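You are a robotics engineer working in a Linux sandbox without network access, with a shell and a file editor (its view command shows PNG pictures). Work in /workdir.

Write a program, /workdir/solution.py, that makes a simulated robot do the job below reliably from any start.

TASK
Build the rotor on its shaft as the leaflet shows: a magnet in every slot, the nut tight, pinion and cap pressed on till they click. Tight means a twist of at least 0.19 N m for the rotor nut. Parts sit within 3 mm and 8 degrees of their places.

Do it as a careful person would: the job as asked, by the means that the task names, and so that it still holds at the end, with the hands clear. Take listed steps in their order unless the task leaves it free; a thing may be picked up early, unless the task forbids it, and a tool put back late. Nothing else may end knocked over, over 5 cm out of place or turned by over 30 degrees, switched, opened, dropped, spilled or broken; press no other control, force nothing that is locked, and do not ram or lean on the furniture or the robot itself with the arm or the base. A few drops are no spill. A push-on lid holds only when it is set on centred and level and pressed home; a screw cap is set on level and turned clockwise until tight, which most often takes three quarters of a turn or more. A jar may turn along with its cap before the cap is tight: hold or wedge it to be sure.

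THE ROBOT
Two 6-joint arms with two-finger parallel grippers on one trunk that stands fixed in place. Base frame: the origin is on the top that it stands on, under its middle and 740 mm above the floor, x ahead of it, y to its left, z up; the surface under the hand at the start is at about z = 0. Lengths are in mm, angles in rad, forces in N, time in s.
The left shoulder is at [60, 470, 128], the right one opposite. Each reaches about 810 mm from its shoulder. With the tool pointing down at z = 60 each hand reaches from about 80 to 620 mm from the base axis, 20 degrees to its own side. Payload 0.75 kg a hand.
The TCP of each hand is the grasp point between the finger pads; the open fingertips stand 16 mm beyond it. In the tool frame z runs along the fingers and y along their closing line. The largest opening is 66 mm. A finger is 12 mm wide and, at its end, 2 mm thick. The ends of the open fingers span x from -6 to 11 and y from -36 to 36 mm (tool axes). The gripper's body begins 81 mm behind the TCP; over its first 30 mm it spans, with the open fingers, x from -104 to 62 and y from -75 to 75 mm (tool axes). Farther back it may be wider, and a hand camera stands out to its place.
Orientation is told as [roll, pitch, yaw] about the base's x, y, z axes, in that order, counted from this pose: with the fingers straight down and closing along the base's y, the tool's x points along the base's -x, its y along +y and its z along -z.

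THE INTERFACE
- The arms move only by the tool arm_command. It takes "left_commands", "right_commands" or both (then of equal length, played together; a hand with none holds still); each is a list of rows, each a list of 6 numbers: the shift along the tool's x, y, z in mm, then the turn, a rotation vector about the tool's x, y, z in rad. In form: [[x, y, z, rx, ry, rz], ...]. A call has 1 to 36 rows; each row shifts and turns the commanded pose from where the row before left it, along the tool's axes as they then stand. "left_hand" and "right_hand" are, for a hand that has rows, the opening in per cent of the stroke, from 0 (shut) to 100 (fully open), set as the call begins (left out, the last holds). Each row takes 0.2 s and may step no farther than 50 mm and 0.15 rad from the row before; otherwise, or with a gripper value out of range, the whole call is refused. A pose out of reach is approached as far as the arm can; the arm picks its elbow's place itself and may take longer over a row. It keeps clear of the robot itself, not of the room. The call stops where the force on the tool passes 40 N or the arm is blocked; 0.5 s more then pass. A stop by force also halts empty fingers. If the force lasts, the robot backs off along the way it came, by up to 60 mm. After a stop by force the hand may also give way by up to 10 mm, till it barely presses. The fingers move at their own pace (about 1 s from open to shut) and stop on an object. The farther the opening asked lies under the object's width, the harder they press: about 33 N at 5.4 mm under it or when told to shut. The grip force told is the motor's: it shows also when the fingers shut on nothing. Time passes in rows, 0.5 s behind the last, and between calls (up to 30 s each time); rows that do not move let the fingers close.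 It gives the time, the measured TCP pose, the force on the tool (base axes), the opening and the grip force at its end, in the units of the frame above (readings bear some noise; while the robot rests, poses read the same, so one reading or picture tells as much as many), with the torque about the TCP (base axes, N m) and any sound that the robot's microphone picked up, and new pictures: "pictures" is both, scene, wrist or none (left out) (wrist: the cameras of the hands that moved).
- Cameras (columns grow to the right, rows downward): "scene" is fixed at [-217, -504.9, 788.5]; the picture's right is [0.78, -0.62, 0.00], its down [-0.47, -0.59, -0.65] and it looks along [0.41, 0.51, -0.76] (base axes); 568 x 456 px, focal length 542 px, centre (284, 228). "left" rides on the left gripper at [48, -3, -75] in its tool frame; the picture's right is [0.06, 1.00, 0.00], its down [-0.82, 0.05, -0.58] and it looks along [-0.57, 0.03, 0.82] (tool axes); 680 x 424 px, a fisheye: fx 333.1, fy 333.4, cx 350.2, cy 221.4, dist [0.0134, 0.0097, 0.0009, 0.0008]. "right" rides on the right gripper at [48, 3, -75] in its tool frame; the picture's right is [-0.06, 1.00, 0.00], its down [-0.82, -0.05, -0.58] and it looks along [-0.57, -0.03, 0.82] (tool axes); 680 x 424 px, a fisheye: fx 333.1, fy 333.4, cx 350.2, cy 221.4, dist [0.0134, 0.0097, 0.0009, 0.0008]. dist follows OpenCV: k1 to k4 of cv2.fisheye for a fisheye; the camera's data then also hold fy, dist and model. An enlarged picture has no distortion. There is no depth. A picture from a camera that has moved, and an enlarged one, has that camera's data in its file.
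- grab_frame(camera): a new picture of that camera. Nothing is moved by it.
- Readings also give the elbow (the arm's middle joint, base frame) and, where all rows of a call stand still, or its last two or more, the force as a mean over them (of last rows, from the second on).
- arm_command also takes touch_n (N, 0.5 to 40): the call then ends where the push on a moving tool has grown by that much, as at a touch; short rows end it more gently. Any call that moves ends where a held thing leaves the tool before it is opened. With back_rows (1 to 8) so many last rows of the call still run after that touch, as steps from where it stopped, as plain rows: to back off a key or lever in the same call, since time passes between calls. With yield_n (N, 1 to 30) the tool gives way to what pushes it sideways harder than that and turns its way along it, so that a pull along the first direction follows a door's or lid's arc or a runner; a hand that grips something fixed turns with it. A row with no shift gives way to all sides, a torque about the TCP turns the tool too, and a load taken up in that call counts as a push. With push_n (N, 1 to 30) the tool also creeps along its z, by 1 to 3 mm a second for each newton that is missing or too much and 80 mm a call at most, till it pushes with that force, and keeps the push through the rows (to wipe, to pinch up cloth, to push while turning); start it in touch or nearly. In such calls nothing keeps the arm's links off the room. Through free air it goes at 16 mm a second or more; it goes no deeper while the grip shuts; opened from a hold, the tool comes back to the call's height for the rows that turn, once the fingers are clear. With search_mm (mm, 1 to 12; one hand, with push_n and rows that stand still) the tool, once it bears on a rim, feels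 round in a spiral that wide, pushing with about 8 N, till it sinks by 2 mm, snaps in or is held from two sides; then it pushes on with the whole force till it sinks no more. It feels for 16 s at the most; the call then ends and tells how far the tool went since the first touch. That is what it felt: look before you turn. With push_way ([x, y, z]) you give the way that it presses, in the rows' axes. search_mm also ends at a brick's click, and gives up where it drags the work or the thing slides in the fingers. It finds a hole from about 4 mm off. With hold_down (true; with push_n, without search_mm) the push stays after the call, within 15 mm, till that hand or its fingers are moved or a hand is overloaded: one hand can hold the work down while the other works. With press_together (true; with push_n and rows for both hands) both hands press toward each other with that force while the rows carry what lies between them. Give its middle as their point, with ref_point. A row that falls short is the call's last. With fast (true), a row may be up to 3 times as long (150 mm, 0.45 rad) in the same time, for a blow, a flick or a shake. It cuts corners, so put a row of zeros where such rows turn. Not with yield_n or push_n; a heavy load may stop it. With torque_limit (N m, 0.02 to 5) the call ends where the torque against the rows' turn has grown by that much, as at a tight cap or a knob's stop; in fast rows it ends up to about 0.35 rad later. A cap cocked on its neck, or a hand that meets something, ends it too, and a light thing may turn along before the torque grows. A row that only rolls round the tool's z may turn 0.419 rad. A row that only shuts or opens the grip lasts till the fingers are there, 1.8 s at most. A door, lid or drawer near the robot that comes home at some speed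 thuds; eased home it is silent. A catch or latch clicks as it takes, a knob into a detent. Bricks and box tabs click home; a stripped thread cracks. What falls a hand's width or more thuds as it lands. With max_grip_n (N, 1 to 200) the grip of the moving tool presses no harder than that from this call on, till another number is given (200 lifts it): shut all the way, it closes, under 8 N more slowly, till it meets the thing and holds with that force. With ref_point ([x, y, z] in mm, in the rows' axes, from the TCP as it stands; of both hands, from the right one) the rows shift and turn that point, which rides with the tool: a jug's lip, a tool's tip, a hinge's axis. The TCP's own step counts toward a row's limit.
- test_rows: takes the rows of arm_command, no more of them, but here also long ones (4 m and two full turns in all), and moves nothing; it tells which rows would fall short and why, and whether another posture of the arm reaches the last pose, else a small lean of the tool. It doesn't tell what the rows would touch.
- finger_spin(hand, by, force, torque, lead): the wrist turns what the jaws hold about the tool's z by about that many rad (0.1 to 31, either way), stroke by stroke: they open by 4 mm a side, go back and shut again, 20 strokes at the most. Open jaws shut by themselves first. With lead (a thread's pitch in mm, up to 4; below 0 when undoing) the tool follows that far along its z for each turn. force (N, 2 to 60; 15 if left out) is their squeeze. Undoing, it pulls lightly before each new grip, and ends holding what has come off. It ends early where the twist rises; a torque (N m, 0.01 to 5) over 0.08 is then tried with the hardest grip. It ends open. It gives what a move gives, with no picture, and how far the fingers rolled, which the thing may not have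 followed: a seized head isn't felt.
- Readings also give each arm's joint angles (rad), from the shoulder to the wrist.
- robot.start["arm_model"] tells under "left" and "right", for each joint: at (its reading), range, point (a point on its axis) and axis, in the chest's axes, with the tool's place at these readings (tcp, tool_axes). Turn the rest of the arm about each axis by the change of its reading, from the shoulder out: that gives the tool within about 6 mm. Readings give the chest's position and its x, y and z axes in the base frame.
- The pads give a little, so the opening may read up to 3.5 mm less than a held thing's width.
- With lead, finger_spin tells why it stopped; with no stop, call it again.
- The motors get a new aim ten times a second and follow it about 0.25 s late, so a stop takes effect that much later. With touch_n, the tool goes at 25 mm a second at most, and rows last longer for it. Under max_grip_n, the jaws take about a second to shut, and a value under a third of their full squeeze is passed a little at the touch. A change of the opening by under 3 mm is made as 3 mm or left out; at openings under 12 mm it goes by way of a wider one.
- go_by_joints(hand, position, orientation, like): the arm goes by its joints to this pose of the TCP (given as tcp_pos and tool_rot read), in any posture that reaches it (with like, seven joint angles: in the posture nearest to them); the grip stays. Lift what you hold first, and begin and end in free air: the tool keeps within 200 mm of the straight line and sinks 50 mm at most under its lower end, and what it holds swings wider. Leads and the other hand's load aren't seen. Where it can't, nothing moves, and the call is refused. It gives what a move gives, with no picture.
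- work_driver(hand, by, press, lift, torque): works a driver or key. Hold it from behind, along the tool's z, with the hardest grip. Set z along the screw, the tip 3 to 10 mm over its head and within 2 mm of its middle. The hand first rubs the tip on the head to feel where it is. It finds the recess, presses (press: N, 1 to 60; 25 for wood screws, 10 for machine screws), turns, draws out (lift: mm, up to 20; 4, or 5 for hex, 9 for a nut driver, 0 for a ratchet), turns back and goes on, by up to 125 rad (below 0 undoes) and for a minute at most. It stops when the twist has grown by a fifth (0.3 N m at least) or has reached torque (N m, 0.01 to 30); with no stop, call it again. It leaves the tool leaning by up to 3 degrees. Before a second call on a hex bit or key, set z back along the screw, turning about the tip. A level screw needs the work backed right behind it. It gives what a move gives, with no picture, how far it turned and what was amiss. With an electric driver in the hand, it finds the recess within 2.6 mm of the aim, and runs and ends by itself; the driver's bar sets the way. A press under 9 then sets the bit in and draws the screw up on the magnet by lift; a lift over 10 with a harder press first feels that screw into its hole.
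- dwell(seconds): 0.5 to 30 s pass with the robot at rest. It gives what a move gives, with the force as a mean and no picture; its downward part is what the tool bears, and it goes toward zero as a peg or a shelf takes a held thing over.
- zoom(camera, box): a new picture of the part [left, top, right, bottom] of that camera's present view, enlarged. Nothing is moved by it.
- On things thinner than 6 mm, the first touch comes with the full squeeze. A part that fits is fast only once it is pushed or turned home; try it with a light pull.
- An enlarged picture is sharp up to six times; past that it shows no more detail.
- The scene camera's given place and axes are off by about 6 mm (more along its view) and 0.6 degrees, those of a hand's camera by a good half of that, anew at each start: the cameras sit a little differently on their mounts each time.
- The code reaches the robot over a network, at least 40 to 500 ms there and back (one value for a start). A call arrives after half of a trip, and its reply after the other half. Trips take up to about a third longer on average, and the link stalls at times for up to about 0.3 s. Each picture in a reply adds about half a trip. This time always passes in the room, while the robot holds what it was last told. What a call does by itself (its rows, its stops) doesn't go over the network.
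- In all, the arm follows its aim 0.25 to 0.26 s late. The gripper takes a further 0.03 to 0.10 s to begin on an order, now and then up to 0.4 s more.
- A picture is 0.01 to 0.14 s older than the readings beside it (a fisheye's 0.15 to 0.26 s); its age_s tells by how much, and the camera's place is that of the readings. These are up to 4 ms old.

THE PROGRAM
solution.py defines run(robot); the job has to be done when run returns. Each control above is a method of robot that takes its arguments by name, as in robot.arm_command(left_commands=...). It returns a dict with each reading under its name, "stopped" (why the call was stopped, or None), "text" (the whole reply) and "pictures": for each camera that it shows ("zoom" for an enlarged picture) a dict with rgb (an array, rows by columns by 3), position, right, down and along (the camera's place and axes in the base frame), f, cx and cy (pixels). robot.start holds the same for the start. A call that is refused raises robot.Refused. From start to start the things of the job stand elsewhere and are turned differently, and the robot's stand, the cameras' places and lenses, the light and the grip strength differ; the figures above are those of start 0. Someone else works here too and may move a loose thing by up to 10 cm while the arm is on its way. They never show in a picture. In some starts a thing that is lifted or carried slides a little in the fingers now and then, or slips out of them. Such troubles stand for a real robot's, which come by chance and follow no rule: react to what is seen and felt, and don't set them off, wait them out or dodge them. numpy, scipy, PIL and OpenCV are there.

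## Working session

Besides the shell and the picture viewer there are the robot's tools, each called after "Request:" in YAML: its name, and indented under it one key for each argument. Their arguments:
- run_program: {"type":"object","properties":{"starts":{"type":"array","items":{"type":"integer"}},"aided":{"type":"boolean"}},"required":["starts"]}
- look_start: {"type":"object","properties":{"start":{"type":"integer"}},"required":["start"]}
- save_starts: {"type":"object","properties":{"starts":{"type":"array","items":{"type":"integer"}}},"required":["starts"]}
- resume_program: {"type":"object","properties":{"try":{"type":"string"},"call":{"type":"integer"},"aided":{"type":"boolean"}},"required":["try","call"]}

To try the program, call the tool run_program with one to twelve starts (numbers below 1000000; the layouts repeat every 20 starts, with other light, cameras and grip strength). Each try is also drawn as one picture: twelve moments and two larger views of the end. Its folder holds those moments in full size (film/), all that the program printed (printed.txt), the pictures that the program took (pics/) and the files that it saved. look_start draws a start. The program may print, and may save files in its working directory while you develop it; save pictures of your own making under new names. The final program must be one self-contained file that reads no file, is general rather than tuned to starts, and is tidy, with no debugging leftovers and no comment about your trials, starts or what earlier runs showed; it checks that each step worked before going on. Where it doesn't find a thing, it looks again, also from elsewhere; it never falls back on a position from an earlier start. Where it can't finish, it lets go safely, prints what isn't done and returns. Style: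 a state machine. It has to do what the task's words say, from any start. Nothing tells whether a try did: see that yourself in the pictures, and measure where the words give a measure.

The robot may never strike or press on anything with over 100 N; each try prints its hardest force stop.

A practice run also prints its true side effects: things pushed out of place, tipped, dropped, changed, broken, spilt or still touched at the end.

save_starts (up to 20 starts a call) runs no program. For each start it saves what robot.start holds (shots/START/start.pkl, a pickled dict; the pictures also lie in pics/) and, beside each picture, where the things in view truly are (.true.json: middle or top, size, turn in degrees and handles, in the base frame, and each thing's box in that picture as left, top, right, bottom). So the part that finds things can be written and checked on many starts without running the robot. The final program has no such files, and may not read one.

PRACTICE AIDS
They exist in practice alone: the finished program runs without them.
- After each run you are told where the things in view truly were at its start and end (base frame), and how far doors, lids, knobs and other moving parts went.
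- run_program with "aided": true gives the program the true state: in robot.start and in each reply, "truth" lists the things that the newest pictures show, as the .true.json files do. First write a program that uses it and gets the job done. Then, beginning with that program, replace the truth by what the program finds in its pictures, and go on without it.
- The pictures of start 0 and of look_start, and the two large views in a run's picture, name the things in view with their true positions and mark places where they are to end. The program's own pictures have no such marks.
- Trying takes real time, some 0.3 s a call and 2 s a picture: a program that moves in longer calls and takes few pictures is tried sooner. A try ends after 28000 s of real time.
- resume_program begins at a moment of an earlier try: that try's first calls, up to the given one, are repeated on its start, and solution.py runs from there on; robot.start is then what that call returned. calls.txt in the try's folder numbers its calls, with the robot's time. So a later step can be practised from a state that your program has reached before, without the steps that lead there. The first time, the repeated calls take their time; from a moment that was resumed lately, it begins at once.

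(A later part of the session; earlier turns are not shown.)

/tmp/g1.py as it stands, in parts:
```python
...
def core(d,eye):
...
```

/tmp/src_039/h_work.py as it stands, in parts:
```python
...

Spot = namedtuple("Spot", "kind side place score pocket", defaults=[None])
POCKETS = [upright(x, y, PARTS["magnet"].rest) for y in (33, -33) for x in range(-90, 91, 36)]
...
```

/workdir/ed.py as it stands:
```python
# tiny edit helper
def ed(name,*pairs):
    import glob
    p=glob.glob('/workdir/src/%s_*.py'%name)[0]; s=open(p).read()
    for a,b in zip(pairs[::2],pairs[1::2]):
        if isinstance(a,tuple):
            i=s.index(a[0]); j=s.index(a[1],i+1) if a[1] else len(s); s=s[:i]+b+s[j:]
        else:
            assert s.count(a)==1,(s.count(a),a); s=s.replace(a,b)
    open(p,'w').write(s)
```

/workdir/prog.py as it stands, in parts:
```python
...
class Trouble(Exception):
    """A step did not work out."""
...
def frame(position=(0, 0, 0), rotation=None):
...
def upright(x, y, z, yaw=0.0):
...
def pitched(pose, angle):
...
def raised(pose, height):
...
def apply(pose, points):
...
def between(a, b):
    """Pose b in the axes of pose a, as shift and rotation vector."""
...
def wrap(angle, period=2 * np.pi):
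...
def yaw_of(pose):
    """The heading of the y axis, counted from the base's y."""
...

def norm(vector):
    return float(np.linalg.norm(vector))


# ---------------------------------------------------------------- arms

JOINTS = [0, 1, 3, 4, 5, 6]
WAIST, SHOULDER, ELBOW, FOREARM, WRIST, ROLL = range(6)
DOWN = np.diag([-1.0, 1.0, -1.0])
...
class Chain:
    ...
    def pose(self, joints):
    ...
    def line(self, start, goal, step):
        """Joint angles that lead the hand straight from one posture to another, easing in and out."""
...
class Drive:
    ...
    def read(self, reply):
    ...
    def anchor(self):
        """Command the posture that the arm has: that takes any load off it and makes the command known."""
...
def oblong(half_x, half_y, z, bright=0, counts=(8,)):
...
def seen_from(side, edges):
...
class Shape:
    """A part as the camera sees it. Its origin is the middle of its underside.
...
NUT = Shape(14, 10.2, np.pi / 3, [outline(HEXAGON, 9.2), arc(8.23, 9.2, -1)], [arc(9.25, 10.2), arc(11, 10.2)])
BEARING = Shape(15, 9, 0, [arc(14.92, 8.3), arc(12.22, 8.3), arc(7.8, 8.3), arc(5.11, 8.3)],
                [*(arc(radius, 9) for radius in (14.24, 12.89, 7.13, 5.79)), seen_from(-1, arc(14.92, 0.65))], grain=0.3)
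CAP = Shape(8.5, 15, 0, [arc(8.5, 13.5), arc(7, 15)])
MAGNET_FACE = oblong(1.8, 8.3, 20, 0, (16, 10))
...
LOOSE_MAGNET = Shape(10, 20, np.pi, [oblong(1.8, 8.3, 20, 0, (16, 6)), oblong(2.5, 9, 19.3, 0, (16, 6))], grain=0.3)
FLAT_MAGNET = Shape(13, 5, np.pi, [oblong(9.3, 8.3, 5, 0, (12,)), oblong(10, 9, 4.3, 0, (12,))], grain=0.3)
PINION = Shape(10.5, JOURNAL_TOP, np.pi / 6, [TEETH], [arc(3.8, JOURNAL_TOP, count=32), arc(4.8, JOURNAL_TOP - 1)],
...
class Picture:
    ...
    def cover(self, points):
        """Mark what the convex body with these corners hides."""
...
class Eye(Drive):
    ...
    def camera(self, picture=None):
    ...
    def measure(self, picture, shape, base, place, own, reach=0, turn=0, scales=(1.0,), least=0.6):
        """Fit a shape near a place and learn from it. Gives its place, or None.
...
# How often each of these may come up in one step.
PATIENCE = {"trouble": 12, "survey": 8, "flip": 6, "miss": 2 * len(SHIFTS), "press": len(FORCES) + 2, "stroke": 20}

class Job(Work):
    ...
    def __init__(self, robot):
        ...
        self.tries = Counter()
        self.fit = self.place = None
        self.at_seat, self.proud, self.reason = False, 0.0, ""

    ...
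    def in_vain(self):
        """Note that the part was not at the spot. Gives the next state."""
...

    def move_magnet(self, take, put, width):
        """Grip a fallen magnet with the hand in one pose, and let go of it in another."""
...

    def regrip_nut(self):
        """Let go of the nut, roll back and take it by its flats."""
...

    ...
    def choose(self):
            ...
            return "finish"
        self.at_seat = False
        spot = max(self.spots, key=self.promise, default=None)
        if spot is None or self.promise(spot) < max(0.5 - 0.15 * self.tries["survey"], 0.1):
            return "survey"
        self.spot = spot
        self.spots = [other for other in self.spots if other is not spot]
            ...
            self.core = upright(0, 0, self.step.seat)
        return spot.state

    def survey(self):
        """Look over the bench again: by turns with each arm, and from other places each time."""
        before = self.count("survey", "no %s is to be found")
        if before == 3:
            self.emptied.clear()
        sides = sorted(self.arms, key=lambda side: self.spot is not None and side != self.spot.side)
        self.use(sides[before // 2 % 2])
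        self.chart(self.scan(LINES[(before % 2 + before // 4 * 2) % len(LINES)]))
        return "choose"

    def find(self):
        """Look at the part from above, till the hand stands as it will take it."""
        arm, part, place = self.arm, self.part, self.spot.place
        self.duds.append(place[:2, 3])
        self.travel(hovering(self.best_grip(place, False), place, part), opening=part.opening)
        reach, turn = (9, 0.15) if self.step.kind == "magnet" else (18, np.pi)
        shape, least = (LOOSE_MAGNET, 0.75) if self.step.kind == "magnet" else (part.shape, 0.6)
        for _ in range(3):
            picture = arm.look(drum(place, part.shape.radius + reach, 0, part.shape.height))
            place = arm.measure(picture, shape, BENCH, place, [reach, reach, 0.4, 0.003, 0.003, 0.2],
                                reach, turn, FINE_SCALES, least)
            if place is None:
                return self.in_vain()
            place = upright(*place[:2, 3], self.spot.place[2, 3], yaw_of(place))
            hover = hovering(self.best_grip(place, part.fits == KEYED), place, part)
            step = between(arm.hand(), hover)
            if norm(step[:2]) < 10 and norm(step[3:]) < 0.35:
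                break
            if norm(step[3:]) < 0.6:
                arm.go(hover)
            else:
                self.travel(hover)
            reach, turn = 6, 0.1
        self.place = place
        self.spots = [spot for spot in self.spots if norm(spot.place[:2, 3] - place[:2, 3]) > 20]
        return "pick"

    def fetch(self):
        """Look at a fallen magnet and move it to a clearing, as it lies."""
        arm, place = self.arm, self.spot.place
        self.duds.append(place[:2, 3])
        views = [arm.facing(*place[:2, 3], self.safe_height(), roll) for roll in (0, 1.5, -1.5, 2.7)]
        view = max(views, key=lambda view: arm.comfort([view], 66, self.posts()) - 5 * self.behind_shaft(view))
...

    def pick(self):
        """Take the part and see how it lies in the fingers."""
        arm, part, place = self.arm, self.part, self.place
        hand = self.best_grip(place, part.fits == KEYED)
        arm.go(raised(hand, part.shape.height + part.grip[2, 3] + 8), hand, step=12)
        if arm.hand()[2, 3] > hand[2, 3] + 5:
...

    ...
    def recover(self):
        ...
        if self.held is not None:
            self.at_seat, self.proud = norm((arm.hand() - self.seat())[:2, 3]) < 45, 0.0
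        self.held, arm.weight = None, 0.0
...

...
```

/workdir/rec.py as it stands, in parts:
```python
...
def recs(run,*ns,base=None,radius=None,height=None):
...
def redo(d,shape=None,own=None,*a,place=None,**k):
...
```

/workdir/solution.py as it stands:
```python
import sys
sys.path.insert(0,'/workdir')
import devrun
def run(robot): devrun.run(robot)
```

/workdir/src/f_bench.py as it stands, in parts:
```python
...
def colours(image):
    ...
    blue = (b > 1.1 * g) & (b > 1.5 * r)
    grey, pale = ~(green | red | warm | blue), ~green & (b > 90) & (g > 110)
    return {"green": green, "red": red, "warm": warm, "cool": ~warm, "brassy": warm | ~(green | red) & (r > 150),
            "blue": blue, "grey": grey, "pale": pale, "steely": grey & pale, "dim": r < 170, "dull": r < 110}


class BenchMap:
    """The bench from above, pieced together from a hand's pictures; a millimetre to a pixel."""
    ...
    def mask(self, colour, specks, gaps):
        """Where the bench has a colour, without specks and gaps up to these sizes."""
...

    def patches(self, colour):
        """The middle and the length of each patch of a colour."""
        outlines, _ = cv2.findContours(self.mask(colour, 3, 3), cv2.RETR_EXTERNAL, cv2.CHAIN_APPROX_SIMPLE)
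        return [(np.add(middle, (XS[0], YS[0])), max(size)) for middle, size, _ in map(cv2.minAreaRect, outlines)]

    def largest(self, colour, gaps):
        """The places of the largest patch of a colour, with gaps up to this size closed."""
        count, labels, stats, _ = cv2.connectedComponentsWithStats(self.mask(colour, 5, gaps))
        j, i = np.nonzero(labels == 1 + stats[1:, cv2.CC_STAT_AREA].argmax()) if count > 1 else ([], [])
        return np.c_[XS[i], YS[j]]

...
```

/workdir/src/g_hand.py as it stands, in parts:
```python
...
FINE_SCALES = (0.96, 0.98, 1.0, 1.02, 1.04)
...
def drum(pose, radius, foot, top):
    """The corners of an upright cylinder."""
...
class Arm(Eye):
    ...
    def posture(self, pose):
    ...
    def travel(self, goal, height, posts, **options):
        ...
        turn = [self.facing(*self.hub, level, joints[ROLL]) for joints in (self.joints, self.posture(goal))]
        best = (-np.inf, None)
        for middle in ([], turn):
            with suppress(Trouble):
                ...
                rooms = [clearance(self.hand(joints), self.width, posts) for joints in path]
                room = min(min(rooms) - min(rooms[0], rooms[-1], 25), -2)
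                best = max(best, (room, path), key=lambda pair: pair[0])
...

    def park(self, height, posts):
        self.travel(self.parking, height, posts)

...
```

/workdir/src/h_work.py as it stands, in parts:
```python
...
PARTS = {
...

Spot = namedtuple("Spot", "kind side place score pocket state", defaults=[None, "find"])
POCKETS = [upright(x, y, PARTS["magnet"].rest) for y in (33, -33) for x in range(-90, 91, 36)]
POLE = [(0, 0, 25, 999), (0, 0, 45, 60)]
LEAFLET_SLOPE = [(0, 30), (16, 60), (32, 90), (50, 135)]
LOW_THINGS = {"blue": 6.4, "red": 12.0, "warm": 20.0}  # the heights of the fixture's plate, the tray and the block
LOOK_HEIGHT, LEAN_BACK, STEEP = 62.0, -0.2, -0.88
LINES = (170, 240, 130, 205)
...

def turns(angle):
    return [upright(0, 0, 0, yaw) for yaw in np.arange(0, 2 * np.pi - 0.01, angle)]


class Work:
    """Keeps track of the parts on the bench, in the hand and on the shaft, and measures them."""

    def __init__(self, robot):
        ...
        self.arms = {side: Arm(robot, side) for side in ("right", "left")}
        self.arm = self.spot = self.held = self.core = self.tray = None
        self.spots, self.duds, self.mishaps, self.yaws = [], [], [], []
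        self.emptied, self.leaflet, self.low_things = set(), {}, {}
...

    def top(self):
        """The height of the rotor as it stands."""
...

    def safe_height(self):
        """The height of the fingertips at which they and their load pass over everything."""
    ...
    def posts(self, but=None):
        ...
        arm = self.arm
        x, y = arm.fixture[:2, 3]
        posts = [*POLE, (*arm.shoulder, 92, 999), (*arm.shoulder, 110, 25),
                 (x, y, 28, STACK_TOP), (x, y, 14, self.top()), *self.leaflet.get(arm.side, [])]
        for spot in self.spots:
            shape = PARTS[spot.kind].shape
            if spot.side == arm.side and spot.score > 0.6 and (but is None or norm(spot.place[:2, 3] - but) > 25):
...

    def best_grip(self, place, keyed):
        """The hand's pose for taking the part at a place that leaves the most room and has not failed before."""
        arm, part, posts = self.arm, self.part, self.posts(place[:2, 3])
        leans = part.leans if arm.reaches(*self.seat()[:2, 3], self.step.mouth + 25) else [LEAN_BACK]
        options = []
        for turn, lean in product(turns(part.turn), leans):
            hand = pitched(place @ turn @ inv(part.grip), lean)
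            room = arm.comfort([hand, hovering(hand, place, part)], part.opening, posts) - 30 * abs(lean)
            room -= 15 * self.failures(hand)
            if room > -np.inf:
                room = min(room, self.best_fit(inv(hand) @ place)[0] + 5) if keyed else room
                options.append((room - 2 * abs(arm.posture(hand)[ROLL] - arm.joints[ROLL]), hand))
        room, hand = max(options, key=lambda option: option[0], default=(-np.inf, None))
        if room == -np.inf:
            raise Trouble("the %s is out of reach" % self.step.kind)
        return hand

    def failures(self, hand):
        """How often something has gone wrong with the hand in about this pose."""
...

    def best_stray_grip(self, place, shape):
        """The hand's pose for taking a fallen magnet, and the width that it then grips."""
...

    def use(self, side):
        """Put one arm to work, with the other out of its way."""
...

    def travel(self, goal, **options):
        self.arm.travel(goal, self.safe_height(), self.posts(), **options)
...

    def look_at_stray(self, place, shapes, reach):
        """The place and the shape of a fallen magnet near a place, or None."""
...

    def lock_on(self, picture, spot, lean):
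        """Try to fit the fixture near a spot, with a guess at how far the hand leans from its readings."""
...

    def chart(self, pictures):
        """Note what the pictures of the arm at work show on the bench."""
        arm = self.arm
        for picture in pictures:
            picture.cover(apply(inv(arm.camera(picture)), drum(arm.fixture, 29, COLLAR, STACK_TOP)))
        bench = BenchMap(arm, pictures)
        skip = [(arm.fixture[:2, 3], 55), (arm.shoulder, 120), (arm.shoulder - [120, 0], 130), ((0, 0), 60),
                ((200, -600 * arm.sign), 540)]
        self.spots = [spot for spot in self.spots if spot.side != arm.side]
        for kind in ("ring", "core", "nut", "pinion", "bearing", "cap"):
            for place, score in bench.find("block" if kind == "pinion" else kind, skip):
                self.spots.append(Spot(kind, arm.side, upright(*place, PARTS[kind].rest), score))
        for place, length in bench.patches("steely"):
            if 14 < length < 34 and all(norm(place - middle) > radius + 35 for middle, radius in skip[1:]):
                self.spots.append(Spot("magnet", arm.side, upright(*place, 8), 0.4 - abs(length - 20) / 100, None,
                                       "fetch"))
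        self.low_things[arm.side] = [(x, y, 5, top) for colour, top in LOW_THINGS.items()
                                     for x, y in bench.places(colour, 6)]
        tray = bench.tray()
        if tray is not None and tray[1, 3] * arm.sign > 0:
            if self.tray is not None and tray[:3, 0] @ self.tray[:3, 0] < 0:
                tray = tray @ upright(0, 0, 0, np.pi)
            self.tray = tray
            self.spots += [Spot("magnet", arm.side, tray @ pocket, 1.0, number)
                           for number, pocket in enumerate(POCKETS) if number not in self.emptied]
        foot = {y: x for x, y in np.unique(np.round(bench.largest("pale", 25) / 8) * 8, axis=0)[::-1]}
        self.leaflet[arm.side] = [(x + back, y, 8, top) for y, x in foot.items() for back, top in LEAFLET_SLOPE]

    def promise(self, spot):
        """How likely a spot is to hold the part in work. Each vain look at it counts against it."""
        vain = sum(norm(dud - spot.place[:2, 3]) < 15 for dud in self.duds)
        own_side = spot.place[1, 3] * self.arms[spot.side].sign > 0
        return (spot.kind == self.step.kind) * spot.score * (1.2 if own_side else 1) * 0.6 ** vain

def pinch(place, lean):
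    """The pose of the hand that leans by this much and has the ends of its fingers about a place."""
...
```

View /tmp/a.png

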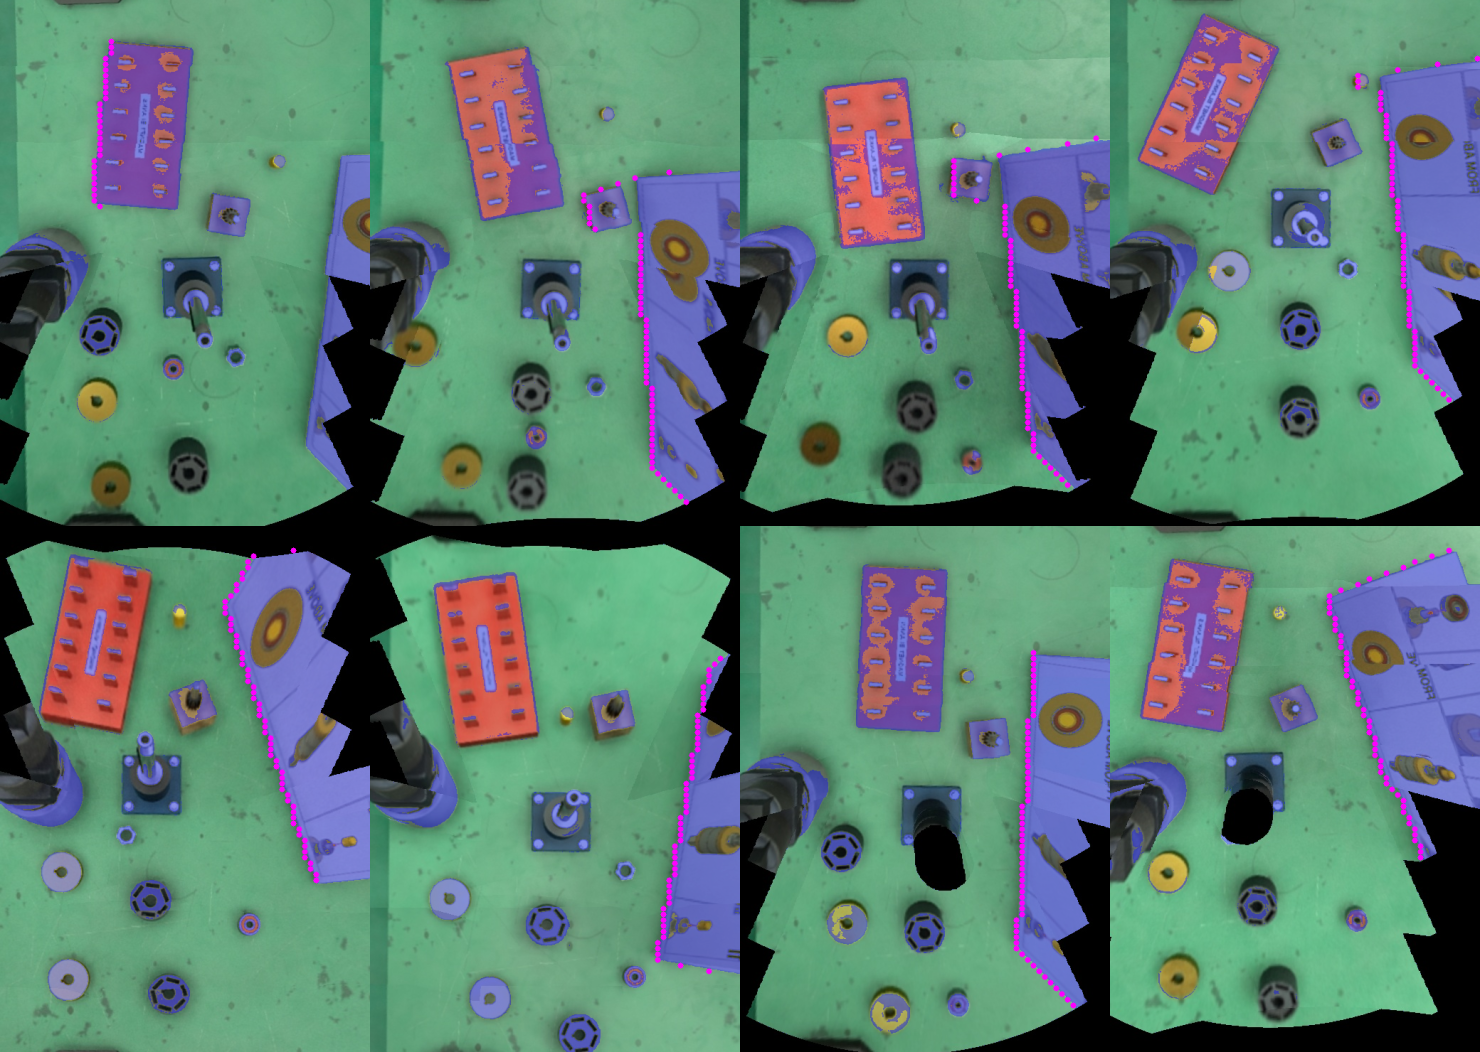

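```bash
cd /workdir && cp -r src /tmp/src_044 && python3 - <<'E'
from ed import ed
ed('c','''BEARING = Shape(15, 9, 0, [arc(14.92, 8.3), arc(12.22, 8.3), arc(7.8, 8.3), arc(5.11, 8.3)],
                [*(arc(radius, 9) for radius in (14.24, 12.89, 7.13, 5.79)), seen_from(-1, arc(14.92, 0.65))], grain=0.3)
''','''BEARING = Shape(15, 9, 0, [arc(radius, 8.3) for radius in (14.92, 12.22, 7.8, 5.11)],
                [*(arc(radius, 9) for radius in (14.24, 12.89, 7.13, 5.79)), seen_from(-1, arc(14.92, 0.65))],
                grain=0.3)
''','''FLAT_MAGNET = ''','''SIDELONG_MAGNET = Shape(10, 18, np.pi, [oblong(1.8, 9.3, 18, 0, (16, 6)), oblong(2.5, 10, 17.3, 0, (16, 6))], grain=0.3)
FLAT_MAGNET = ''')
ed('f','''    grey, pale = ~(green | red | warm | blue), ~green & (b > 90) & (g > 110)
''','''    grey = ~(green | red | warm | blue)
''','''"grey": grey, "pale": pale, "steely": grey & pale, "dim"''','''"grey": grey, "pale": grey & (b > 90) & (g > 110), "dim"''',
'''    def patches(self, colour):
        """The middle and the length of each patch of a colour."""
        outlines, _ = cv2.findContours(self.mask(colour, 3, 3), cv2.RETR_EXTERNAL, cv2.CHAIN_APPROX_SIMPLE)
''','''    def patches(self, colour, width):
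        """The middle and the length of each patch that has a colour and at least this width."""
        outlines, _ = cv2.findContours(self.mask(colour, width, 3), cv2.RETR_EXTERNAL, cv2.CHAIN_APPROX_SIMPLE)
''','''    def largest(self, colour, gaps):
        """The places of the largest patch of a colour, with gaps up to this size closed."""
        count, labels, stats, _ = cv2.connectedComponentsWithStats(self.mask(colour, 5, gaps))
''','''    def largest(self, colour, gaps, beyond=-np.inf):
        """The places of the largest patch of a colour beyond an x, with gaps up to this size closed."""
        count, labels, stats, _ = cv2.connectedComponentsWithStats(self.mask(colour, 5, gaps) * (XS > beyond))
''')
ed('h','''Spot = namedtuple("Spot", "kind side place score pocket state", defaults=[None, "find"])''','''Spot = namedtuple("Spot", "kind side place score pocket", defaults=[None])''',
'''LEAFLET_SLOPE = [(0, 30), (16, 60), (32, 90), (50, 135)]''','''LEAFLET_SLOPE = [(0, 30), (16, 60), (32, 90), (50, 135), (75, 175), (100, 220), (130, 260), (170, 260)]''',
'''def turns(angle):
    return [upright(0, 0, 0, yaw) for yaw in np.arange(0, 2 * np.pi - 0.01, angle)]
''','''def turns(angle):
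    return [upright(0, 0, 0, yaw) for yaw in np.arange(0, 2 * np.pi - 0.01, angle)]


LEVEL = [(np.eye(4), 0.02)]  # guesses at how a fallen part is tilted, each with its doubt
TILTED = [(pitched(turn, 0.4) @ inv(turn), 0.15) for turn in turns(np.pi / 4)]
''',
'''        self.arm = self.spot = self.held = self.core = self.tray = None
''','''        self.arm = self.held = self.core = self.tray = None
''',
'''        posts = [*POLE, (*arm.shoulder, 92, 999), (*arm.shoulder, 110, 25),
                 (x, y, 28, STACK_TOP), (x, y, 14, self.top()), *self.leaflet.get(arm.side, [])]
''','''        posts = [*POLE, (*arm.shoulder, 92, 999), (*arm.shoulder, 110, 25), *self.leaflet.get(arm.side, []),
                 (x, y, 28, min(self.step.seat + 20, STACK_TOP) if self.done < len(STEPS) else STACK_TOP),
                 (x, y, 14, self.top())]
''',
('''    def best_grip(self''','''    def failures(self'''),'''    def best_grip(self, place, keyed):
        """The hand's pose for taking the part at a place that leaves the most room and has not failed, or None."""
        arm, part, posts = self.arm, self.part, self.posts(place[:2, 3])
        leans = part.leans if arm.reaches(*self.seat()[:2, 3], self.step.mouth + 25) else [LEAN_BACK]
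        options = []
        for turn, lean in product(turns(part.turn), leans):
            hand = pitched(place @ turn @ inv(part.grip), lean)
            room = arm.comfort([hand, hovering(hand, place, part)], part.opening, posts)
            if room > CRAMPED:
                room -= 30 * abs(lean) + 15 * self.failures(hand)
                room = min(room, self.best_fit(inv(hand) @ place)[0] + 5) if keyed else room
                options.append((room - 2 * abs(arm.posture(hand)[ROLL] - arm.joints[ROLL]), hand))
        return best(options)

''',
('''    def best_stray_grip(self''','''    def use(self'''),'''    def best_view(self, place):
        """The pose from which the hand has the most room to look down on a place, or None."""
        arm, posts = self.arm, self.posts()
        views = [arm.facing(*place[:2, 3], self.safe_height(), roll) for roll in (0, 0.8, -0.8, 1.6, -1.6, 2.6, -2.6)]
        rooms = [(arm.comfort([view], 66, posts), view) for view in views]
        return best([(room - 5 * self.behind_shaft(view), view) for room, view in rooms if room > 0])

    def best_pinch(self, place, shape):
        """The hand's pose for taking a fallen part across its middle, where it is most level, or None."""
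        arm, part = self.arm, self.part
        middle = apply(place, [0, 0, shape.height / 2]) - [0, 0, 2.5]
        posts, options = self.all_posts(middle[2] + 2), []
        for turn, lean in product(turns(np.pi / 2 if shape is FLAT_MAGNET else part.turn), (0, 0.25, -0.25, 0.5, -0.5)):
            hand = pinch(upright(*middle, yaw_of(place @ turn)), lean)
            room = arm.comfort([hand, raised(hand, 30)], part.opening, posts)
            if room > 2 * CRAMPED:
                options.append((room - 8 * abs(lean) - 40 * abs((place @ turn)[2, 1]) - 15 * self.failures(hand), hand))
        return best(options)

    def clearing(self):
        """A free place on the bench, at which the leaning hand has room to stand a magnet up."""
        arm, posts = self.arm, self.all_posts(0)
        places = [upright(*arm.shoulder, 0, -swing * arm.sign) @ upright(reach, 0, 0, np.pi + yaw)
                  for swing, yaw, reach in product((0.5, 0.35, 0.7, 0.2, 1, 1.3), (0.7, -0.7, 1.2, -1.2), (230, 270))]
        return max(places, key=lambda place: min(arm.comfort(flip(place), 28, posts),
                                                 np.hypot(*(posts[:, :2] - place[:2, 3]).T).min() - 45))

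''',
('''    def look_at_stray(self''','''    def lock_on(self'''),'''    def look_at_fallen(self, place, reach, tilts):
        """The pose and the shape of the fallen part near a place, or None."""
        arm, part = self.arm, self.part
        picture = arm.look(drum(place, reach + part.shape.radius + 4, -5, 25))
        shapes = (FLAT_MAGNET, LOOSE_MAGNET, SIDELONG_MAGNET) if self.step.kind == "magnet" else (part.shape,)
        for (tilt, doubt), shape in product(tilts, shapes):
            found = arm.measure(picture, shape, BENCH, place @ tilt, [reach, reach, reach / 2, doubt, doubt, 0.2],
                                reach, np.pi, FINE_SCALES, 0.75)
            if found is not None:
                return found, shape
        return None

''',
('''    def chart(self, pictures):''','''    def promise(self'''),'''    def chart(self, pictures):
        """Note what the pictures of the arm at work show on the bench."""
        arm = self.arm
        for picture in pictures:
            picture.cover(apply(inv(arm.camera(picture)), drum(arm.fixture, 29, COLLAR, STACK_TOP)))
        bench = BenchMap(arm, pictures)
        skip = [(arm.shoulder, 120), (arm.shoulder - [120, 0], 130), ((0, 0), 60), ((-20, -55 * arm.sign), 120),
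                ((200, -600 * arm.sign), 540)]
        self.spots = [spot for spot in self.spots if spot.side != arm.side]
        for kind in ("ring", "core", "nut", "pinion", "bearing", "cap"):
            for place, score in bench.find("block" if kind == "pinion" else kind, [(arm.fixture[:2, 3], 55), *skip]):
                self.spots.append(Spot(kind, arm.side, upright(*place, PARTS[kind].rest), score))
        tray = bench.tray()
        if tray is not None and tray[1, 3] * arm.sign > 0:
            if self.tray is not None and tray[:3, 0] @ self.tray[:3, 0] < 0:
                tray = tray @ upright(0, 0, 0, np.pi)
            self.tray = tray
            self.spots += [Spot("magnet", arm.side, tray @ pocket, 1.0, number)
                           for number, pocket in enumerate(POCKETS) if number not in self.emptied]
        known = [(spot.place[:2, 3], 12) for spot in self.spots if spot.side == arm.side and spot.score > 0.7]
        for place, length in bench.patches("pale", 3) + bench.patches("pale", 15):
            unlike = abs(length - self.part.width - 1)
            if unlike < 0.3 * length and all(norm(place - middle) > radius for middle, radius in skip + known):
                self.spots.append(Spot(self.step.kind, arm.side, upright(*place, 6), 0.4 - unlike / 100))
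                known.append((place, 12))
        self.low_things[arm.side] = [(x, y, 5, top) for colour, top in LOW_THINGS.items()
                                     for x, y in bench.places(colour, 6)]
        leaflet = np.unique(np.round(bench.largest("pale", 9, arm.fixture[0, 3]) / 8) * 8, axis=0)
        foot = {y: x for x, y in leaflet[::-1]}
        self.leaflet[arm.side] = [(x + back, y, 8, top) for y, x in foot.items() for back, top in LEAFLET_SLOPE]

''',
'''LOOK_HEIGHT, LEAN_BACK, STEEP = 62.0, -0.2, -0.88''','''LOOK_HEIGHT, LEAN_BACK, STEEP, CRAMPED = 62.0, -0.2, -0.88, -4.0''',
'''def pinch(place, lean):''','''def best(options):
    """Of pairs of a score and a thing, the thing with the highest score, or None."""
    return max(options, key=lambda option: option[0], default=(0, None))[1]


def pinch(place, lean):''')
E
grep -n "max(" src/g_hand.py src/h_work.py src/i_job.py | grep key= | cut -c1-170
```

```text
src/g_hand.py:93:                best = max(best, (room, path), key=lambda pair: pair[0])
src/h_work.py:156:        return max(options, key=lambda option: option[0])
src/h_work.py:200:        return max(places, key=lambda place: min(arm.comfort(flip(place), 28, posts),
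src/h_work.py:386:    return max(options, key=lambda option: option[0], default=(0, None))[1]
src/i_job.py:108:        spot = max(self.spots, key=self.promise, default=None)
src/i_job.py:160:        view = max(views, key=lambda view: arm.comfort([view], 66, self.posts()) - 5 * self.behind_shaft(view))
src/i_job.py:176:        self.move_magnet(take, max(puts, key=lambda put: arm.comfort([put], 28, self.all_posts(0))), width)
```

```bash
cd /workdir && python3 - <<'E'
from ed import ed
ed('g','''        best = (-np.inf, None)
        for middle in ([], turn):''','''        options = []
        for middle in ([], turn):''',
('''                room = min(min(rooms) - min(rooms[0]''','''    def park('''),'''                options.append((min(min(rooms) - min(rooms[0], rooms[-1], 25), -2), path))
        if not options:
            raise Trouble("there is no way to a pose")
        path = best(options)
        down = self.chain.line(path[-1], self.posture(goal), 20) if last[2, 3] > goal[2, 3] else []
        self.move(path + down, **options_)

''')
s=open('src/g_hand.py').read()
i=s.index('    def travel('); j=s.index('    def park(')
t=s[i:j].replace('options = []','ways = []').replace('options.append','ways.append').replace('not options','not ways').replace('best(options)','best(ways)').replace('options_','options')
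open('src/g_hand.py','w').write(s[:i]+t+s[j:])
ed('a','''def norm(vector):
    return float(np.linalg.norm(vector))
''','''def norm(vector):
    return float(np.linalg.norm(vector))


def best(options):
    """Of pairs of a score and a thing, the thing with the highest score, or None."""
    return max(options, key=lambda option: option[0], default=(0, None))[1]
''')
ed('h',('''def best(options):''','def pinch('),'',
('''    def top(self):''','''    def safe_height'''),'''    def stack(self):
        """The radius and the top of each thing that is on the fixture."""
        shapes = [(PARTS[step.kind].shape, step.seat) for step in STEPS[:self.done]]
        return [(26, COLLAR), (10, SHAFT_TOP), *((shape.radius, seat + shape.height) for shape, seat in shapes)]

    def top(self):
        return max(top for _, top in self.stack())

''',
'''        x, y = arm.fixture[:2, 3]
        posts = [*POLE''','''        posts = [*POLE''',
('''                 (x, y, 28, min(self.step.seat''','''        for spot in self.spots:
            shape'''),'''                 *((*arm.fixture[:2, 3], *disc) for disc in self.stack())]
''','unlike < 0.3 * length','unlike < 0.4 * length')
ed('i',('''    def move_magnet(self''','''    def regrip_nut'''),'''    def pinched(self, hand):
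        """Lower the open hand to a pose and close it. Tells whether it has caught the part."""
        self.arm.go(raised(hand, -1), step=5, free=False)
        self.arm.set_fingers(self.part.width - 5)
        if self.arm.width < self.part.width - 3.5:
            return False
        self.arm.set_fingers(0)
        return True

    def set_down(self, hand):
        """Let go of what the hand has caught in this pose."""
        arm = self.arm
        self.travel(raised(hand, 15))
        arm.go(hand, step=4, free=False)
        arm.anchor()
        arm.set_fingers(self.part.opening + 4)
        arm.go(raised(arm.hand(), 30), step=8)

''',
'''        self.fit = self.place = None
''','''        self.spot = self.place = self.grip = self.fit = None
''',
'''        return spot.state

''','''        astray = self.tries["survey"] and spot.pocket is None and self.promise(spot) < 0.75
        return "fetch" if astray and not self.part.stub else "find"

''',
('''        before = self.count("survey"''','''    def pick(self):'''),'''        self.count("survey", "no %s is to be found")
        side = min(self.arms, key=lambda side: (self.tries[side], side != self.arm.side))
        self.tries[side] += 1
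        self.use(side)
        self.chart(self.scan(LINES[(self.tries[side] - 1) % len(LINES)]))
        return "choose"

    def find(self):
        """Look at the part from above, till the hand stands as it will take it."""
        arm, part, place = self.arm, self.part, self.spot.place
        self.duds.append(place[:2, 3])
        reach, turn = (9, 0.15) if self.step.kind == "magnet" else (18, np.pi)
        shape, least = (LOOSE_MAGNET, 0.75) if self.step.kind == "magnet" else (part.shape, 0.6)
        for looks in range(4):
            self.place, self.grip = place, self.best_grip(place, looks and part.fits == KEYED)
            if self.grip is None:
                return self.in_vain()
            hover = hovering(self.grip, place, part)
            step = between(arm.hand(), hover)
            if looks and norm(step[:2]) < 10 and norm(step[3:]) < 0.35:
                break
            if looks and norm(step[3:]) < 0.6:
                arm.go(hover)
            else:
                self.travel(hover, opening=part.opening)
            picture = arm.look(drum(place, part.shape.radius + reach, 0, part.shape.height))
            place = arm.measure(picture, shape, BENCH, place, [reach, reach, 0.4, 0.003, 0.003, 0.2],
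                                reach, turn, FINE_SCALES, least)
            if place is None:
                return self.in_vain()
            place = upright(*place[:2, 3], self.spot.place[2, 3], yaw_of(place))
            reach, turn = 6, 0.1
        self.spots = [spot for spot in self.spots if norm(spot.place[:2, 3] - place[:2, 3]) > 20]
        return "pick"

    def fetch(self):
        """Look for a part that has fallen anyhow, and lay it flat in a clearing."""
        arm, view = self.arm, self.best_view(self.spot.place)
        if view is None:
            return self.in_vain()
        self.travel(view, opening=66)
        found = self.look_at_fallen(self.spot.place, 18, LEVEL + TILTED)
        hand = found and self.best_pinch(*found)
        if hand is None:
            return self.in_vain()
        place, shape = found
        self.travel(raised(hand, 30), opening=self.part.opening)
        closer = arm.measure(arm.look(drum(place, shape.radius + 9, 0, shape.height)), shape, BENCH, place,
                             [4, 4, 3, 0.05, 0.05, 0.05], 5, 0, FINE_SCALES)
        if closer is not None:
            hand, place = frame((closer - place)[:3, 3]) @ hand, closer
        if not self.pinched(hand):
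            raise Trouble("the fingers missed the fallen %s" % self.step.kind)
        self.place = self.clearing()
        if shape in (LOOSE_MAGNET, SIDELONG_MAGNET):
            self.set_down(raised(flip(self.place)[0], 8))
        else:
            hand = inv(upright(*place[:3, 3], yaw_of(place))) @ arm.hand()
            puts = [self.place @ turn @ hand for turn in turns(np.pi if shape is FLAT_MAGNET else np.pi / 3)]
            self.set_down(raised(max(puts, key=lambda put: arm.comfort([put], arm.width + 14, self.all_posts(0))), 1))
        return "right"

    def sweep(self):
        """Close the fingers over one slot after the other, to catch a magnet that has fallen on the core."""
        arm = self.arm
        for turn in turns(np.pi / 3):
            slot = raised(arm.fixture @ turn @ inv(arm.fixture) @ self.seat(), MAGNET.height + 1.5)
            hands = [pinch(slot @ side, 0) for side in turns(np.pi)]
            hand = max(hands, key=lambda hand: arm.comfort([hand], 50, np.array(POLE, float)))
            self.travel(raised(hand, 24), opening=50)
            if self.pinched(hand):
                self.place = self.clearing()
                self.set_down(raised(flip(self.place)[0], 12))
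                return "right"
            arm.set_fingers(50)
        return "survey"

    def right(self):
        """Look at the part in the clearing. Take a flat magnet with a leaning hand, and roll that till it stands."""
        arm = self.arm
        self.count("right", "the fallen %s cannot be set right")
        self.travel(arm.facing(*self.place[:2, 3], LOOK_HEIGHT + 20, arm.joints[ROLL]), opening=66)
        found = self.look_at_fallen(self.place, 22, LEVEL)
        if found is None:
            return "survey"
        place = upright(*found[0][:2, 3], 0, yaw_of(found[0]))
        self.spot = Spot(self.step.kind, arm.side, place, 1.0)
        if found[1] not in (FLAT_MAGNET, SIDELONG_MAGNET):
            return "find"
        skew = wrap(yaw_of(place) - yaw_of(self.place), np.pi)
        if abs(skew) > 0.4 or found[1] is SIDELONG_MAGNET:
            return "fetch"
        take, put = flip(upright(*place[:3, 3], yaw_of(self.place) + skew))
        self.travel(raised(take, 20), opening=30)
        if not self.pinched(take):
            raise Trouble("the fingers missed the flat magnet")
        self.set_down(raised(put @ inv(take) @ raised(take, (arm.hand() - take)[2, 3]), -1.5))
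        return "right"

''',
'''        arm, part, place = self.arm, self.part, self.place
        hand = self.best_grip(place, part.fits == KEYED)
''','''        arm, part, place, hand = self.arm, self.part, self.place, self.grip
''',
'''            self.at_seat = False
            raise Trouble("the %s is not on its seat" % step.kind)
''','''            self.at_seat = False
            if step.kind == "magnet":
                return "sweep"
            raise Trouble("the %s is not on its seat" % step.kind)
''',
'''norm((arm.hand() - self.seat())[:2, 3]) < 45, 0.0''','''norm((arm.hand() - arm.fixture)[:2, 3]) < 55, 0.0''',
'"flip": 6','"right": 10')
E
awk 'length>120{print FILENAME": "FNR}' src/*.py; grep -n "def look_at_fitted" -A14 src/h_work.py | head -5; grep -h "width" runs/044_start86/printed.txt | head -3; python3 - <<'E'
import pickle,glob,numpy as np
W=[]
for f in glob.glob('runs/039*/log.pkl'):
    L=pickle.load(open(f,'rb'))
    w=[r['right_width'] for n,name,k,r in L if name=='arm_command' and k.get('right_hand')==0 and 14<r['right_width']<20]
    W.append(np.percentile(w,[10,50,80]).round(1).tolist())
print(W)
E
```

```text
263:    def look_at_fitted(self, proud):
264-        """The place on the fixture of the part in work, sought about so far above its seat, or None."""
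265-        arm, step, part = self.arm, self.step, self.part
266-        if step.kind == "magnet":
267-            picture = self.look_at_core()
[[16.8, 16.8, 16.8], [16.8, 16.8, 16.8], [16.8, 16.8, 16.8], [16.8, 16.8, 16.8], [16.9, 16.9, 16.9], [16.9, 16.9, 16.9], [16.9, 16.9, 16.9], [16.9, 16.9, 16.9], [16.8, 16.8, 16.8], [16.9, 16.9, 16.9], [16.8, 16.8, 16.8], [16.7, 16.7, 16.8]]
```

```bash
cd /workdir && python3 - <<'E'
from ed import ed
ed('h','''    def all_posts(self, above):
        """The posts and the low things of the bench, as far as they rise above a height."""
        posts = np.vstack([self.posts(), *self.low_things[self.arm.side]])
''','''    def all_posts(self, above, but=None):
        """The posts and the low things of the bench, as far as they rise above a height."""
        posts = np.vstack([self.posts(but), *self.low_things[self.arm.side]])
''','self.all_posts(middle[2] + 2), []','self.all_posts(middle[2] + 2, middle[:2]), []')
ed('i','''        if self.arm.width < self.part.width - 3.5:
            return False
''','''        if not -3.5 < self.arm.width - self.part.width < 8:
            return False
''','MAGNET.height + 1.5','MAGNET.height + 2.7')
E
python3 build.py; cat > /tmp/t.py <<'E'
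from rec import *
import devrun,time
# tilted fits on saved pictures
def tryit(d,kind,place,reach=18):
    e=d['e']; shapes=(FLAT_MAGNET,LOOSE_MAGNET,SIDELONG_MAGNET) if kind=='magnet' else (PARTS[kind].shape,)
    t=time.time(); out=[]
    for n,((tilt,doubt),shape) in enumerate(product(LEVEL+TILTED,shapes)):
        f=redo(d,shape,[reach,reach,reach/2,doubt,doubt,0.2],reach,np.pi,FINE_SCALES,0.75,place=place@tilt)
        out.append(round(f.quality,2))
        if f.result is not None: return 'OK',n,out[-1],f.result[:3,3].round(1),f.result[2,:3].round(2),round(time.time()-t,1)
    return 'no',max(out),round(time.time()-t,1)
for run,kind,ns in (('044_start84','bearing',(278,279,280,281,282,283,284,285,286,287,288)),):
    for d in recs(run,*ns):
        if norm(d['place'][:2,3]-[332,79])<25: print(d['f'][-12:],tryit(d,kind,d['place']))
for run,xy in (('044_start91',(235,-5)),('043_start76',(207,-8))):
    for d in recs(run,base='bench',radius=13):
        if norm(d['place'][:2,3]-xy)<20: print(d['f'][-12:],tryit(d,'magnet',d['place']))
for d in recs('044_start87',140): print(tryit(d,'magnet',d['place']))
for d in recs('044_start83',base='bench',radius=14): print(d['place'][:3,3],tryit(d,'nut',d['place']))
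for d in list(recs('044_start85',base='bench',radius=13))[:4]: print('false',tryit(d,'magnet',d['place']))
E
python3 - < /tmp/t.py
```

```text
0786_282.pkl ('OK', 5, np.float64(0.91), array([332. ,  76.4,   4.1]), array([ 0.49, -0.04,  0.87]), 0.8)
0796_283.pkl ('OK', 5, np.float64(0.91), array([330.8,  77.1,   3.5]), array([ 0.49, -0.04,  0.87]), 0.8)
0421_143.pkl ('OK', 21, np.float64(1.0), array([245.8,   0.3,   7. ]), array([-0.37,  0.39,  0.85]), 9.2)
0424_145.pkl ('OK', 21, np.float64(0.85), array([231.9,  -0.2,   6.4]), array([-0.37,  0.38,  0.85]), 9.0)
0472_163.pkl ('OK', 21, np.float64(0.88), array([232.1,  -0.2,   6.5]), array([-0.37,  0.38,  0.85]), 10.3)
('OK', 1, np.float64(0.88), array([ 97.2, -75.7,   6.7]), array([-0.  , -0.01,  1.  ]), 0.9)
[261. 116.   0.] ('OK', 0, np.float64(1.0), array([260.4, 115.3,   0.3]), array([-0., -0.,  1.]), 0.4)
[260.42 115.4    0.  ] ('OK', 0, np.float64(1.0), array([261.1, 115.2,   0.3]), array([-0., -0.,  1.]), 0.3)
[236.  73.   0.] ('OK', 0, np.float64(0.99), array([231.8,  71. ,   5.6]), array([-0.,  0.,  1.]), 0.3)
[232.11  70.37   0.  ] ('OK', 1, np.float64(0.99), array([231.6,  74.9,  -1.2]), array([-0.31, -0.37,  0.88]), 0.4)
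false ('no', np.float64(0.48), 13.7)
false ('no', np.float64(0.11), 11.7)
false ('no', np.float64(0.62), 12.3)
false ('no', np.float64(0.48), 11.6)
```

```bash
cd /workdir && cat st.py; python3 st.py 038 039 044; for s in 76 93; do awk '$3=="ENTER"&&$4==8{p=1} $3=="LOWER"&&$4==8{p=0} p&&($3=="="||$3=="see")' runs/039_start$s/out.txt | sed 's/  */ /g' | grep "=" | cut -d' ' -f5- | paste - - | cut -c1-100; done
```

```text
# entering statistics
import glob,re,sys,numpy as np,collections
rows=collections.defaultdict(list)
for f in sorted(sum([glob.glob('/workdir/runs/%s*/out.txt'%r) for r in sys.argv[1:]],[])):
    for l in open(f):
        w=l.split()
        if len(w)>4 and w[2]=='ENTER': kind=w[4]
        if len(w)>3 and w[2]=='=':
            v=[float(x) for x in re.findall(r'-?\d+\.?\d*',' '.join(w[4:]))]
            if w[3]=='miss': m=v
            if w[3]=='sunk': rows[kind].append((*m,v[0]))
for k,r in rows.items():
    r=np.array(r); ok=r[:,2]>(0.6 if k=='bearing' else 3.5); n=np.hypot(r[:,0],r[:,1])
    print(k,len(r),'ok %.2f'%ok.mean(),' by |miss|:',' '.join('%.1f:%d/%d'%(a,ok[(n>=a)&(n<b)].sum(),((n>=a)&(n<b)).sum()) for a,b in ((0,.2),(.2,.4),(.4,.6),(.6,9))),'fail mean',r[~ok,:2].mean(0).round(2) if (~ok).any() else '', 'ok mean',r[ok,:2].mean(0).round(2))
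ring 74 ok 0.88  by |miss|: 0.0:6/6 0.2:26/29 0.4:28/33 0.6:5/6 fail mean [ 0.17 -0.25] ok mean [ 0.06 -0.04]
core 90 ok 0.79  by |miss|: 0.0:11/14 0.2:34/41 0.4:21/27 0.6:5/8 fail mean [-0.    0.14] ok mean [-0.03 -0.03]
magnet 471 ok 0.87  by |miss|: 0.0:64/72 0.2:161/187 0.4:151/173 0.6:34/39 fail mean [-0.01 -0.05] ok mean [-0.05  0.02]
nut 30 ok 0.93  by |miss|: 0.0:4/5 0.2:13/13 0.4:10/11 0.6:1/1 fail mean [0.02 0.26] ok mean [ 0.06 -0.04]
pinion 37 ok 0.76  by |miss|: 0.0:6/6 0.2:12/16 0.4:7/9 0.6:3/6 fail mean [-0.13 -0.29] ok mean [ 0.09 -0.08]
bearing 27 ok 1.00  by |miss|: 0.0:2/2 0.2:10/10 0.4:11/11 0.6:4/4 fail mean  ok mean [ 0.04 -0.05]
cap 32 ok 0.78  by |miss|: 0.0:3/4 0.2:15/18 0.4:5/7 0.6:2/3 fail mean [-0.14 -0.17] ok mean [ 0.02 -0.11]
miss [-0. -0.45]	sunk 0.339
miss [0.2 0.23]	sunk 0.326
miss [ 0.14 -0.19]	sunk 0.287
miss [-0.27 0.36]	sunk 0.049
miss [-0.48 0.01]	sunk 0.369
miss [-0.25 -0.22]	sunk 0.111
miss [0.14 0.55]	sunk -0.256
miss [ 0.26 -0.24]	sunk 8.534
miss [0.34 0.19]	sunk 2.95
miss [ 0.12 -0.14]	sunk 2.798
miss [0.44 0.54]	sunk 2.851
miss [ 0.39 -0.31]	sunk 0.59
miss [ 0.09 -0.1 ]	sunk 0.849
miss [-0.6 0.53]	sunk 3.117
miss [0.26 0.25]	sunk -0.594
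miss [-0.16 0.23]	sunk 1.043
miss [-0.34 0.29]	sunk -2.268
miss [ 0.13 -0.52]	sunk 4.666
```

```bash
cd /workdir && for s in 76 93; do awk '$3=="CARRY"&&$4==8{p=1} $3=="LOWER"&&$4==8{p=0} p' runs/039_start$s/out.txt | sed 's/  */ /g; s/\. / /g; s/\.\]/]/g; s/-0 /0 /g; s/\[ /[/g' | cut -c1-125 | sed -n 1,17p; echo; done; python3 - <<'E'
import pickle,numpy as np,glob
for s,a in ((76,None),(93,None)):
    L=pickle.load(open('runs/039_start%d/log.pkl'%s,'rb'))
    ns=[int(l.split()[0]) for l in open('runs/039_start%d/out.txt'%s) if ' ENTER 8' in l or 'LOWER 8' in l]
    for n,name,k,r in L:
        if ns[0]<=n<=ns[1] and 'left_tcp_pos' in r and name!='zoom': print(n,r['left_tcp_pos'],r['left_tool_rot'],r['left_wrist_force'],np.round(r['left_joint angles'],2)[[0,1,3,4,5,6]])
E
```

```text
 230 511.4 CARRY 8 core
 232 517.9 see 081 l hand r28 q0.86 v0.89 s0 hand[0 0 0 0 0 -0] own[0 0 0 -0.5 -0.4 -0.1]
 232 517.9 see 082 l fixture r59 q0.95 v0.66 s1 hand[-0.7 -1.1 -0.8 -4.5 -1.2 -1.8] own[0 0 0 0 0 0]
 232 517.9 ENTER 8 core
 238 527.9 see 083 l hand r28 q0.91 v0.89 s0 hand[0 0 0 0 0 0] own[0 0 0 0 -0.4 0.1]
 238 527.9 see 084 l fixture r59 q0.99 v0.51 s0 hand[-0.1 -0.1 0.2 0 0.1 0 ] own[0 0 0 0 0 -0]
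 240 532.6 = miss [0 -0.45]
 240 532.6 = sunk 0.339
 240 532.6 CARRY 8 core
 242 535.2 see 085 l hand r28 q0.86 v0.89 s0 hand[0 0 0 0 0 -0] own[0 0 0 -0.4 -1.5 -0.2]
 242 535.2 see 086 l fixture r59 q0.98 v0.65 s0 hand[0.2 -0.2 -0.1 -0.3 -0.4 -0.2] own[0 0 0 0 0 -0]
 242 535.2 ENTER 8 core
 251 550.5 see 087 l hand r28 q0.91 v0.89 s0 hand[0 0 0 0 0 0] own[0 0 0 0.2 -0.7 0.1]
 251 550.5 see 088 l fixture r59 q0.98 v0.51 s0 hand[0 0.2 0.1 0.5 -0.1 0.2] own[0 0 0 0 0 -0]
 253 555.2 = miss [0.2 0.23]
 253 555.2 = sunk 0.326
 253 555.2 CARRY 8 core

 204 489.1 CARRY 8 core
 206 497.1 see 080 l hand r28 q0.88 v0.88 s0 hand[0 0 0 0 0 0] own[0 0 0 -0.1 0.7 -0.4]
 206 497.1 see 081 l fixture r59 q1.00 v0.67 s1 hand[-1.3 1.1 -0.9 -0.4 -0.2 -0.9] own[0 0 0 0 0 -0]
 206 497.1 ENTER 8 core
 208 500.5 see 082 l hand r28 q0.91 v0.88 s0 hand[0 0 0 0 0 -0] own[0 0 0 -0.1 -0.1 0.2]
 208 500.5 see 083 l fixture r59 q1.00 v0.51 s0 hand[0.2 -0.1 0.2 0.1 -0.2 0.2] own[0 0 0 0 0 -0]
 210 506.0 = miss [0.34 0.19]
 210 506.0 = sunk 2.95
 210 506.0 CARRY 8 core
 212 508.7 see 084 l hand r28 q0.87 v0.88 s0 hand[0 0 0 0 0 -0] own[0 0 0 -0.3 0.4 -0.3]
 212 508.7 see 085 l fixture r59 q0.99 v0.66 s9 hand[-0.1 0.2 -0.4 -1.9 0.5 -0.2] own[0 0 0 0.4 0.1 0 ]
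 212 508.7 ENTER 8 core
 215 513.9 see 086 l hand r28 q0.93 v0.88 s0 hand[0 0 0 0 0 -0] own[0 0 0 0 -0.3 0.2]
 215 513.9 see 087 l fixture r59 q1.00 v0.51 s0 hand[0 -0.1 0.4 0.4 0 0.6] own[0 0 0 0 0 -0]
 217 519.1 = miss [0.12 -0.14]
 217 519.1 = sunk 2.798
 217 519.1 CARRY 8 core

233 [205.3, 44.9, 145.7] [-0.023, -0.003, -2.073] [1.7, -4.3, -1.7] [ 1.23  0.34  1.39  0.02  1.43 -0.84]
234 [205.3, 45.3, 146.0] [-0.023, -0.002, -2.073] [-1.3, 1.6, -3.5] [ 1.23  0.34  1.39  0.02  1.44 -0.84]
235 [205.4, 45.2, 146.2] [-0.023, -0.003, -2.073] [-2.8, 4.9, -6.2] [ 1.23  0.34  1.39  0.02  1.44 -0.84]
236 [203.5, 44.7, 146.6] [-0.023, -0.002, -2.075] [-0.7, 1.6, -3.8] [ 1.24  0.34  1.38  0.02  1.44 -0.84]
237 [202.6, 44.3, 146.8] [-0.026, -0.007, -2.075] [-1.8, 1.0, -4.1] [ 1.24  0.34  1.38  0.02  1.44 -0.84]
239 [204.7, 44.3, 141.1] [-0.035, 0.002, -2.072] [-2.0, 5.1, -0.1] [ 1.23  0.35  1.38  0.02  1.44 -0.84]
240 [206.4, 44.9, 146.2] [-0.024, -0.005, -2.068] [1.7, -4.8, -1.2] [ 1.23  0.34  1.38  0.02  1.44 -0.84]
241 [186.5, 13.4, 154.6] [-0.033, 0.004, -2.074] [-3.2, 10.2, -7.7] [ 1.29  0.43  1.21  0.02  1.52 -0.78]
207 [197.5, -61.4, 146.5] [0.03, 0.017, -2.869] [3.9, -14.3, 2.1] [ 1.32  0.73  0.72 -0.02  1.66 -1.55]
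209 [197.4, -61.9, 136.0] [0.012, 0.016, -2.871] [1.4, -1.3, -1.5] [ 1.32  0.75  0.72 -0.02  1.66 -1.55]
210 [197.5, -61.9, 143.6] [0.026, 0.015, -2.869] [1.0, -3.6, -2.3] [ 1.32  0.74  0.72 -0.02  1.66 -1.55]
211 [163.6, -70.0, 160.1] [0.026, 0.017, -2.869] [1.7, -6.6, 2.2] [ 1.39  0.76  0.62 -0.02  1.73 -1.48]
```

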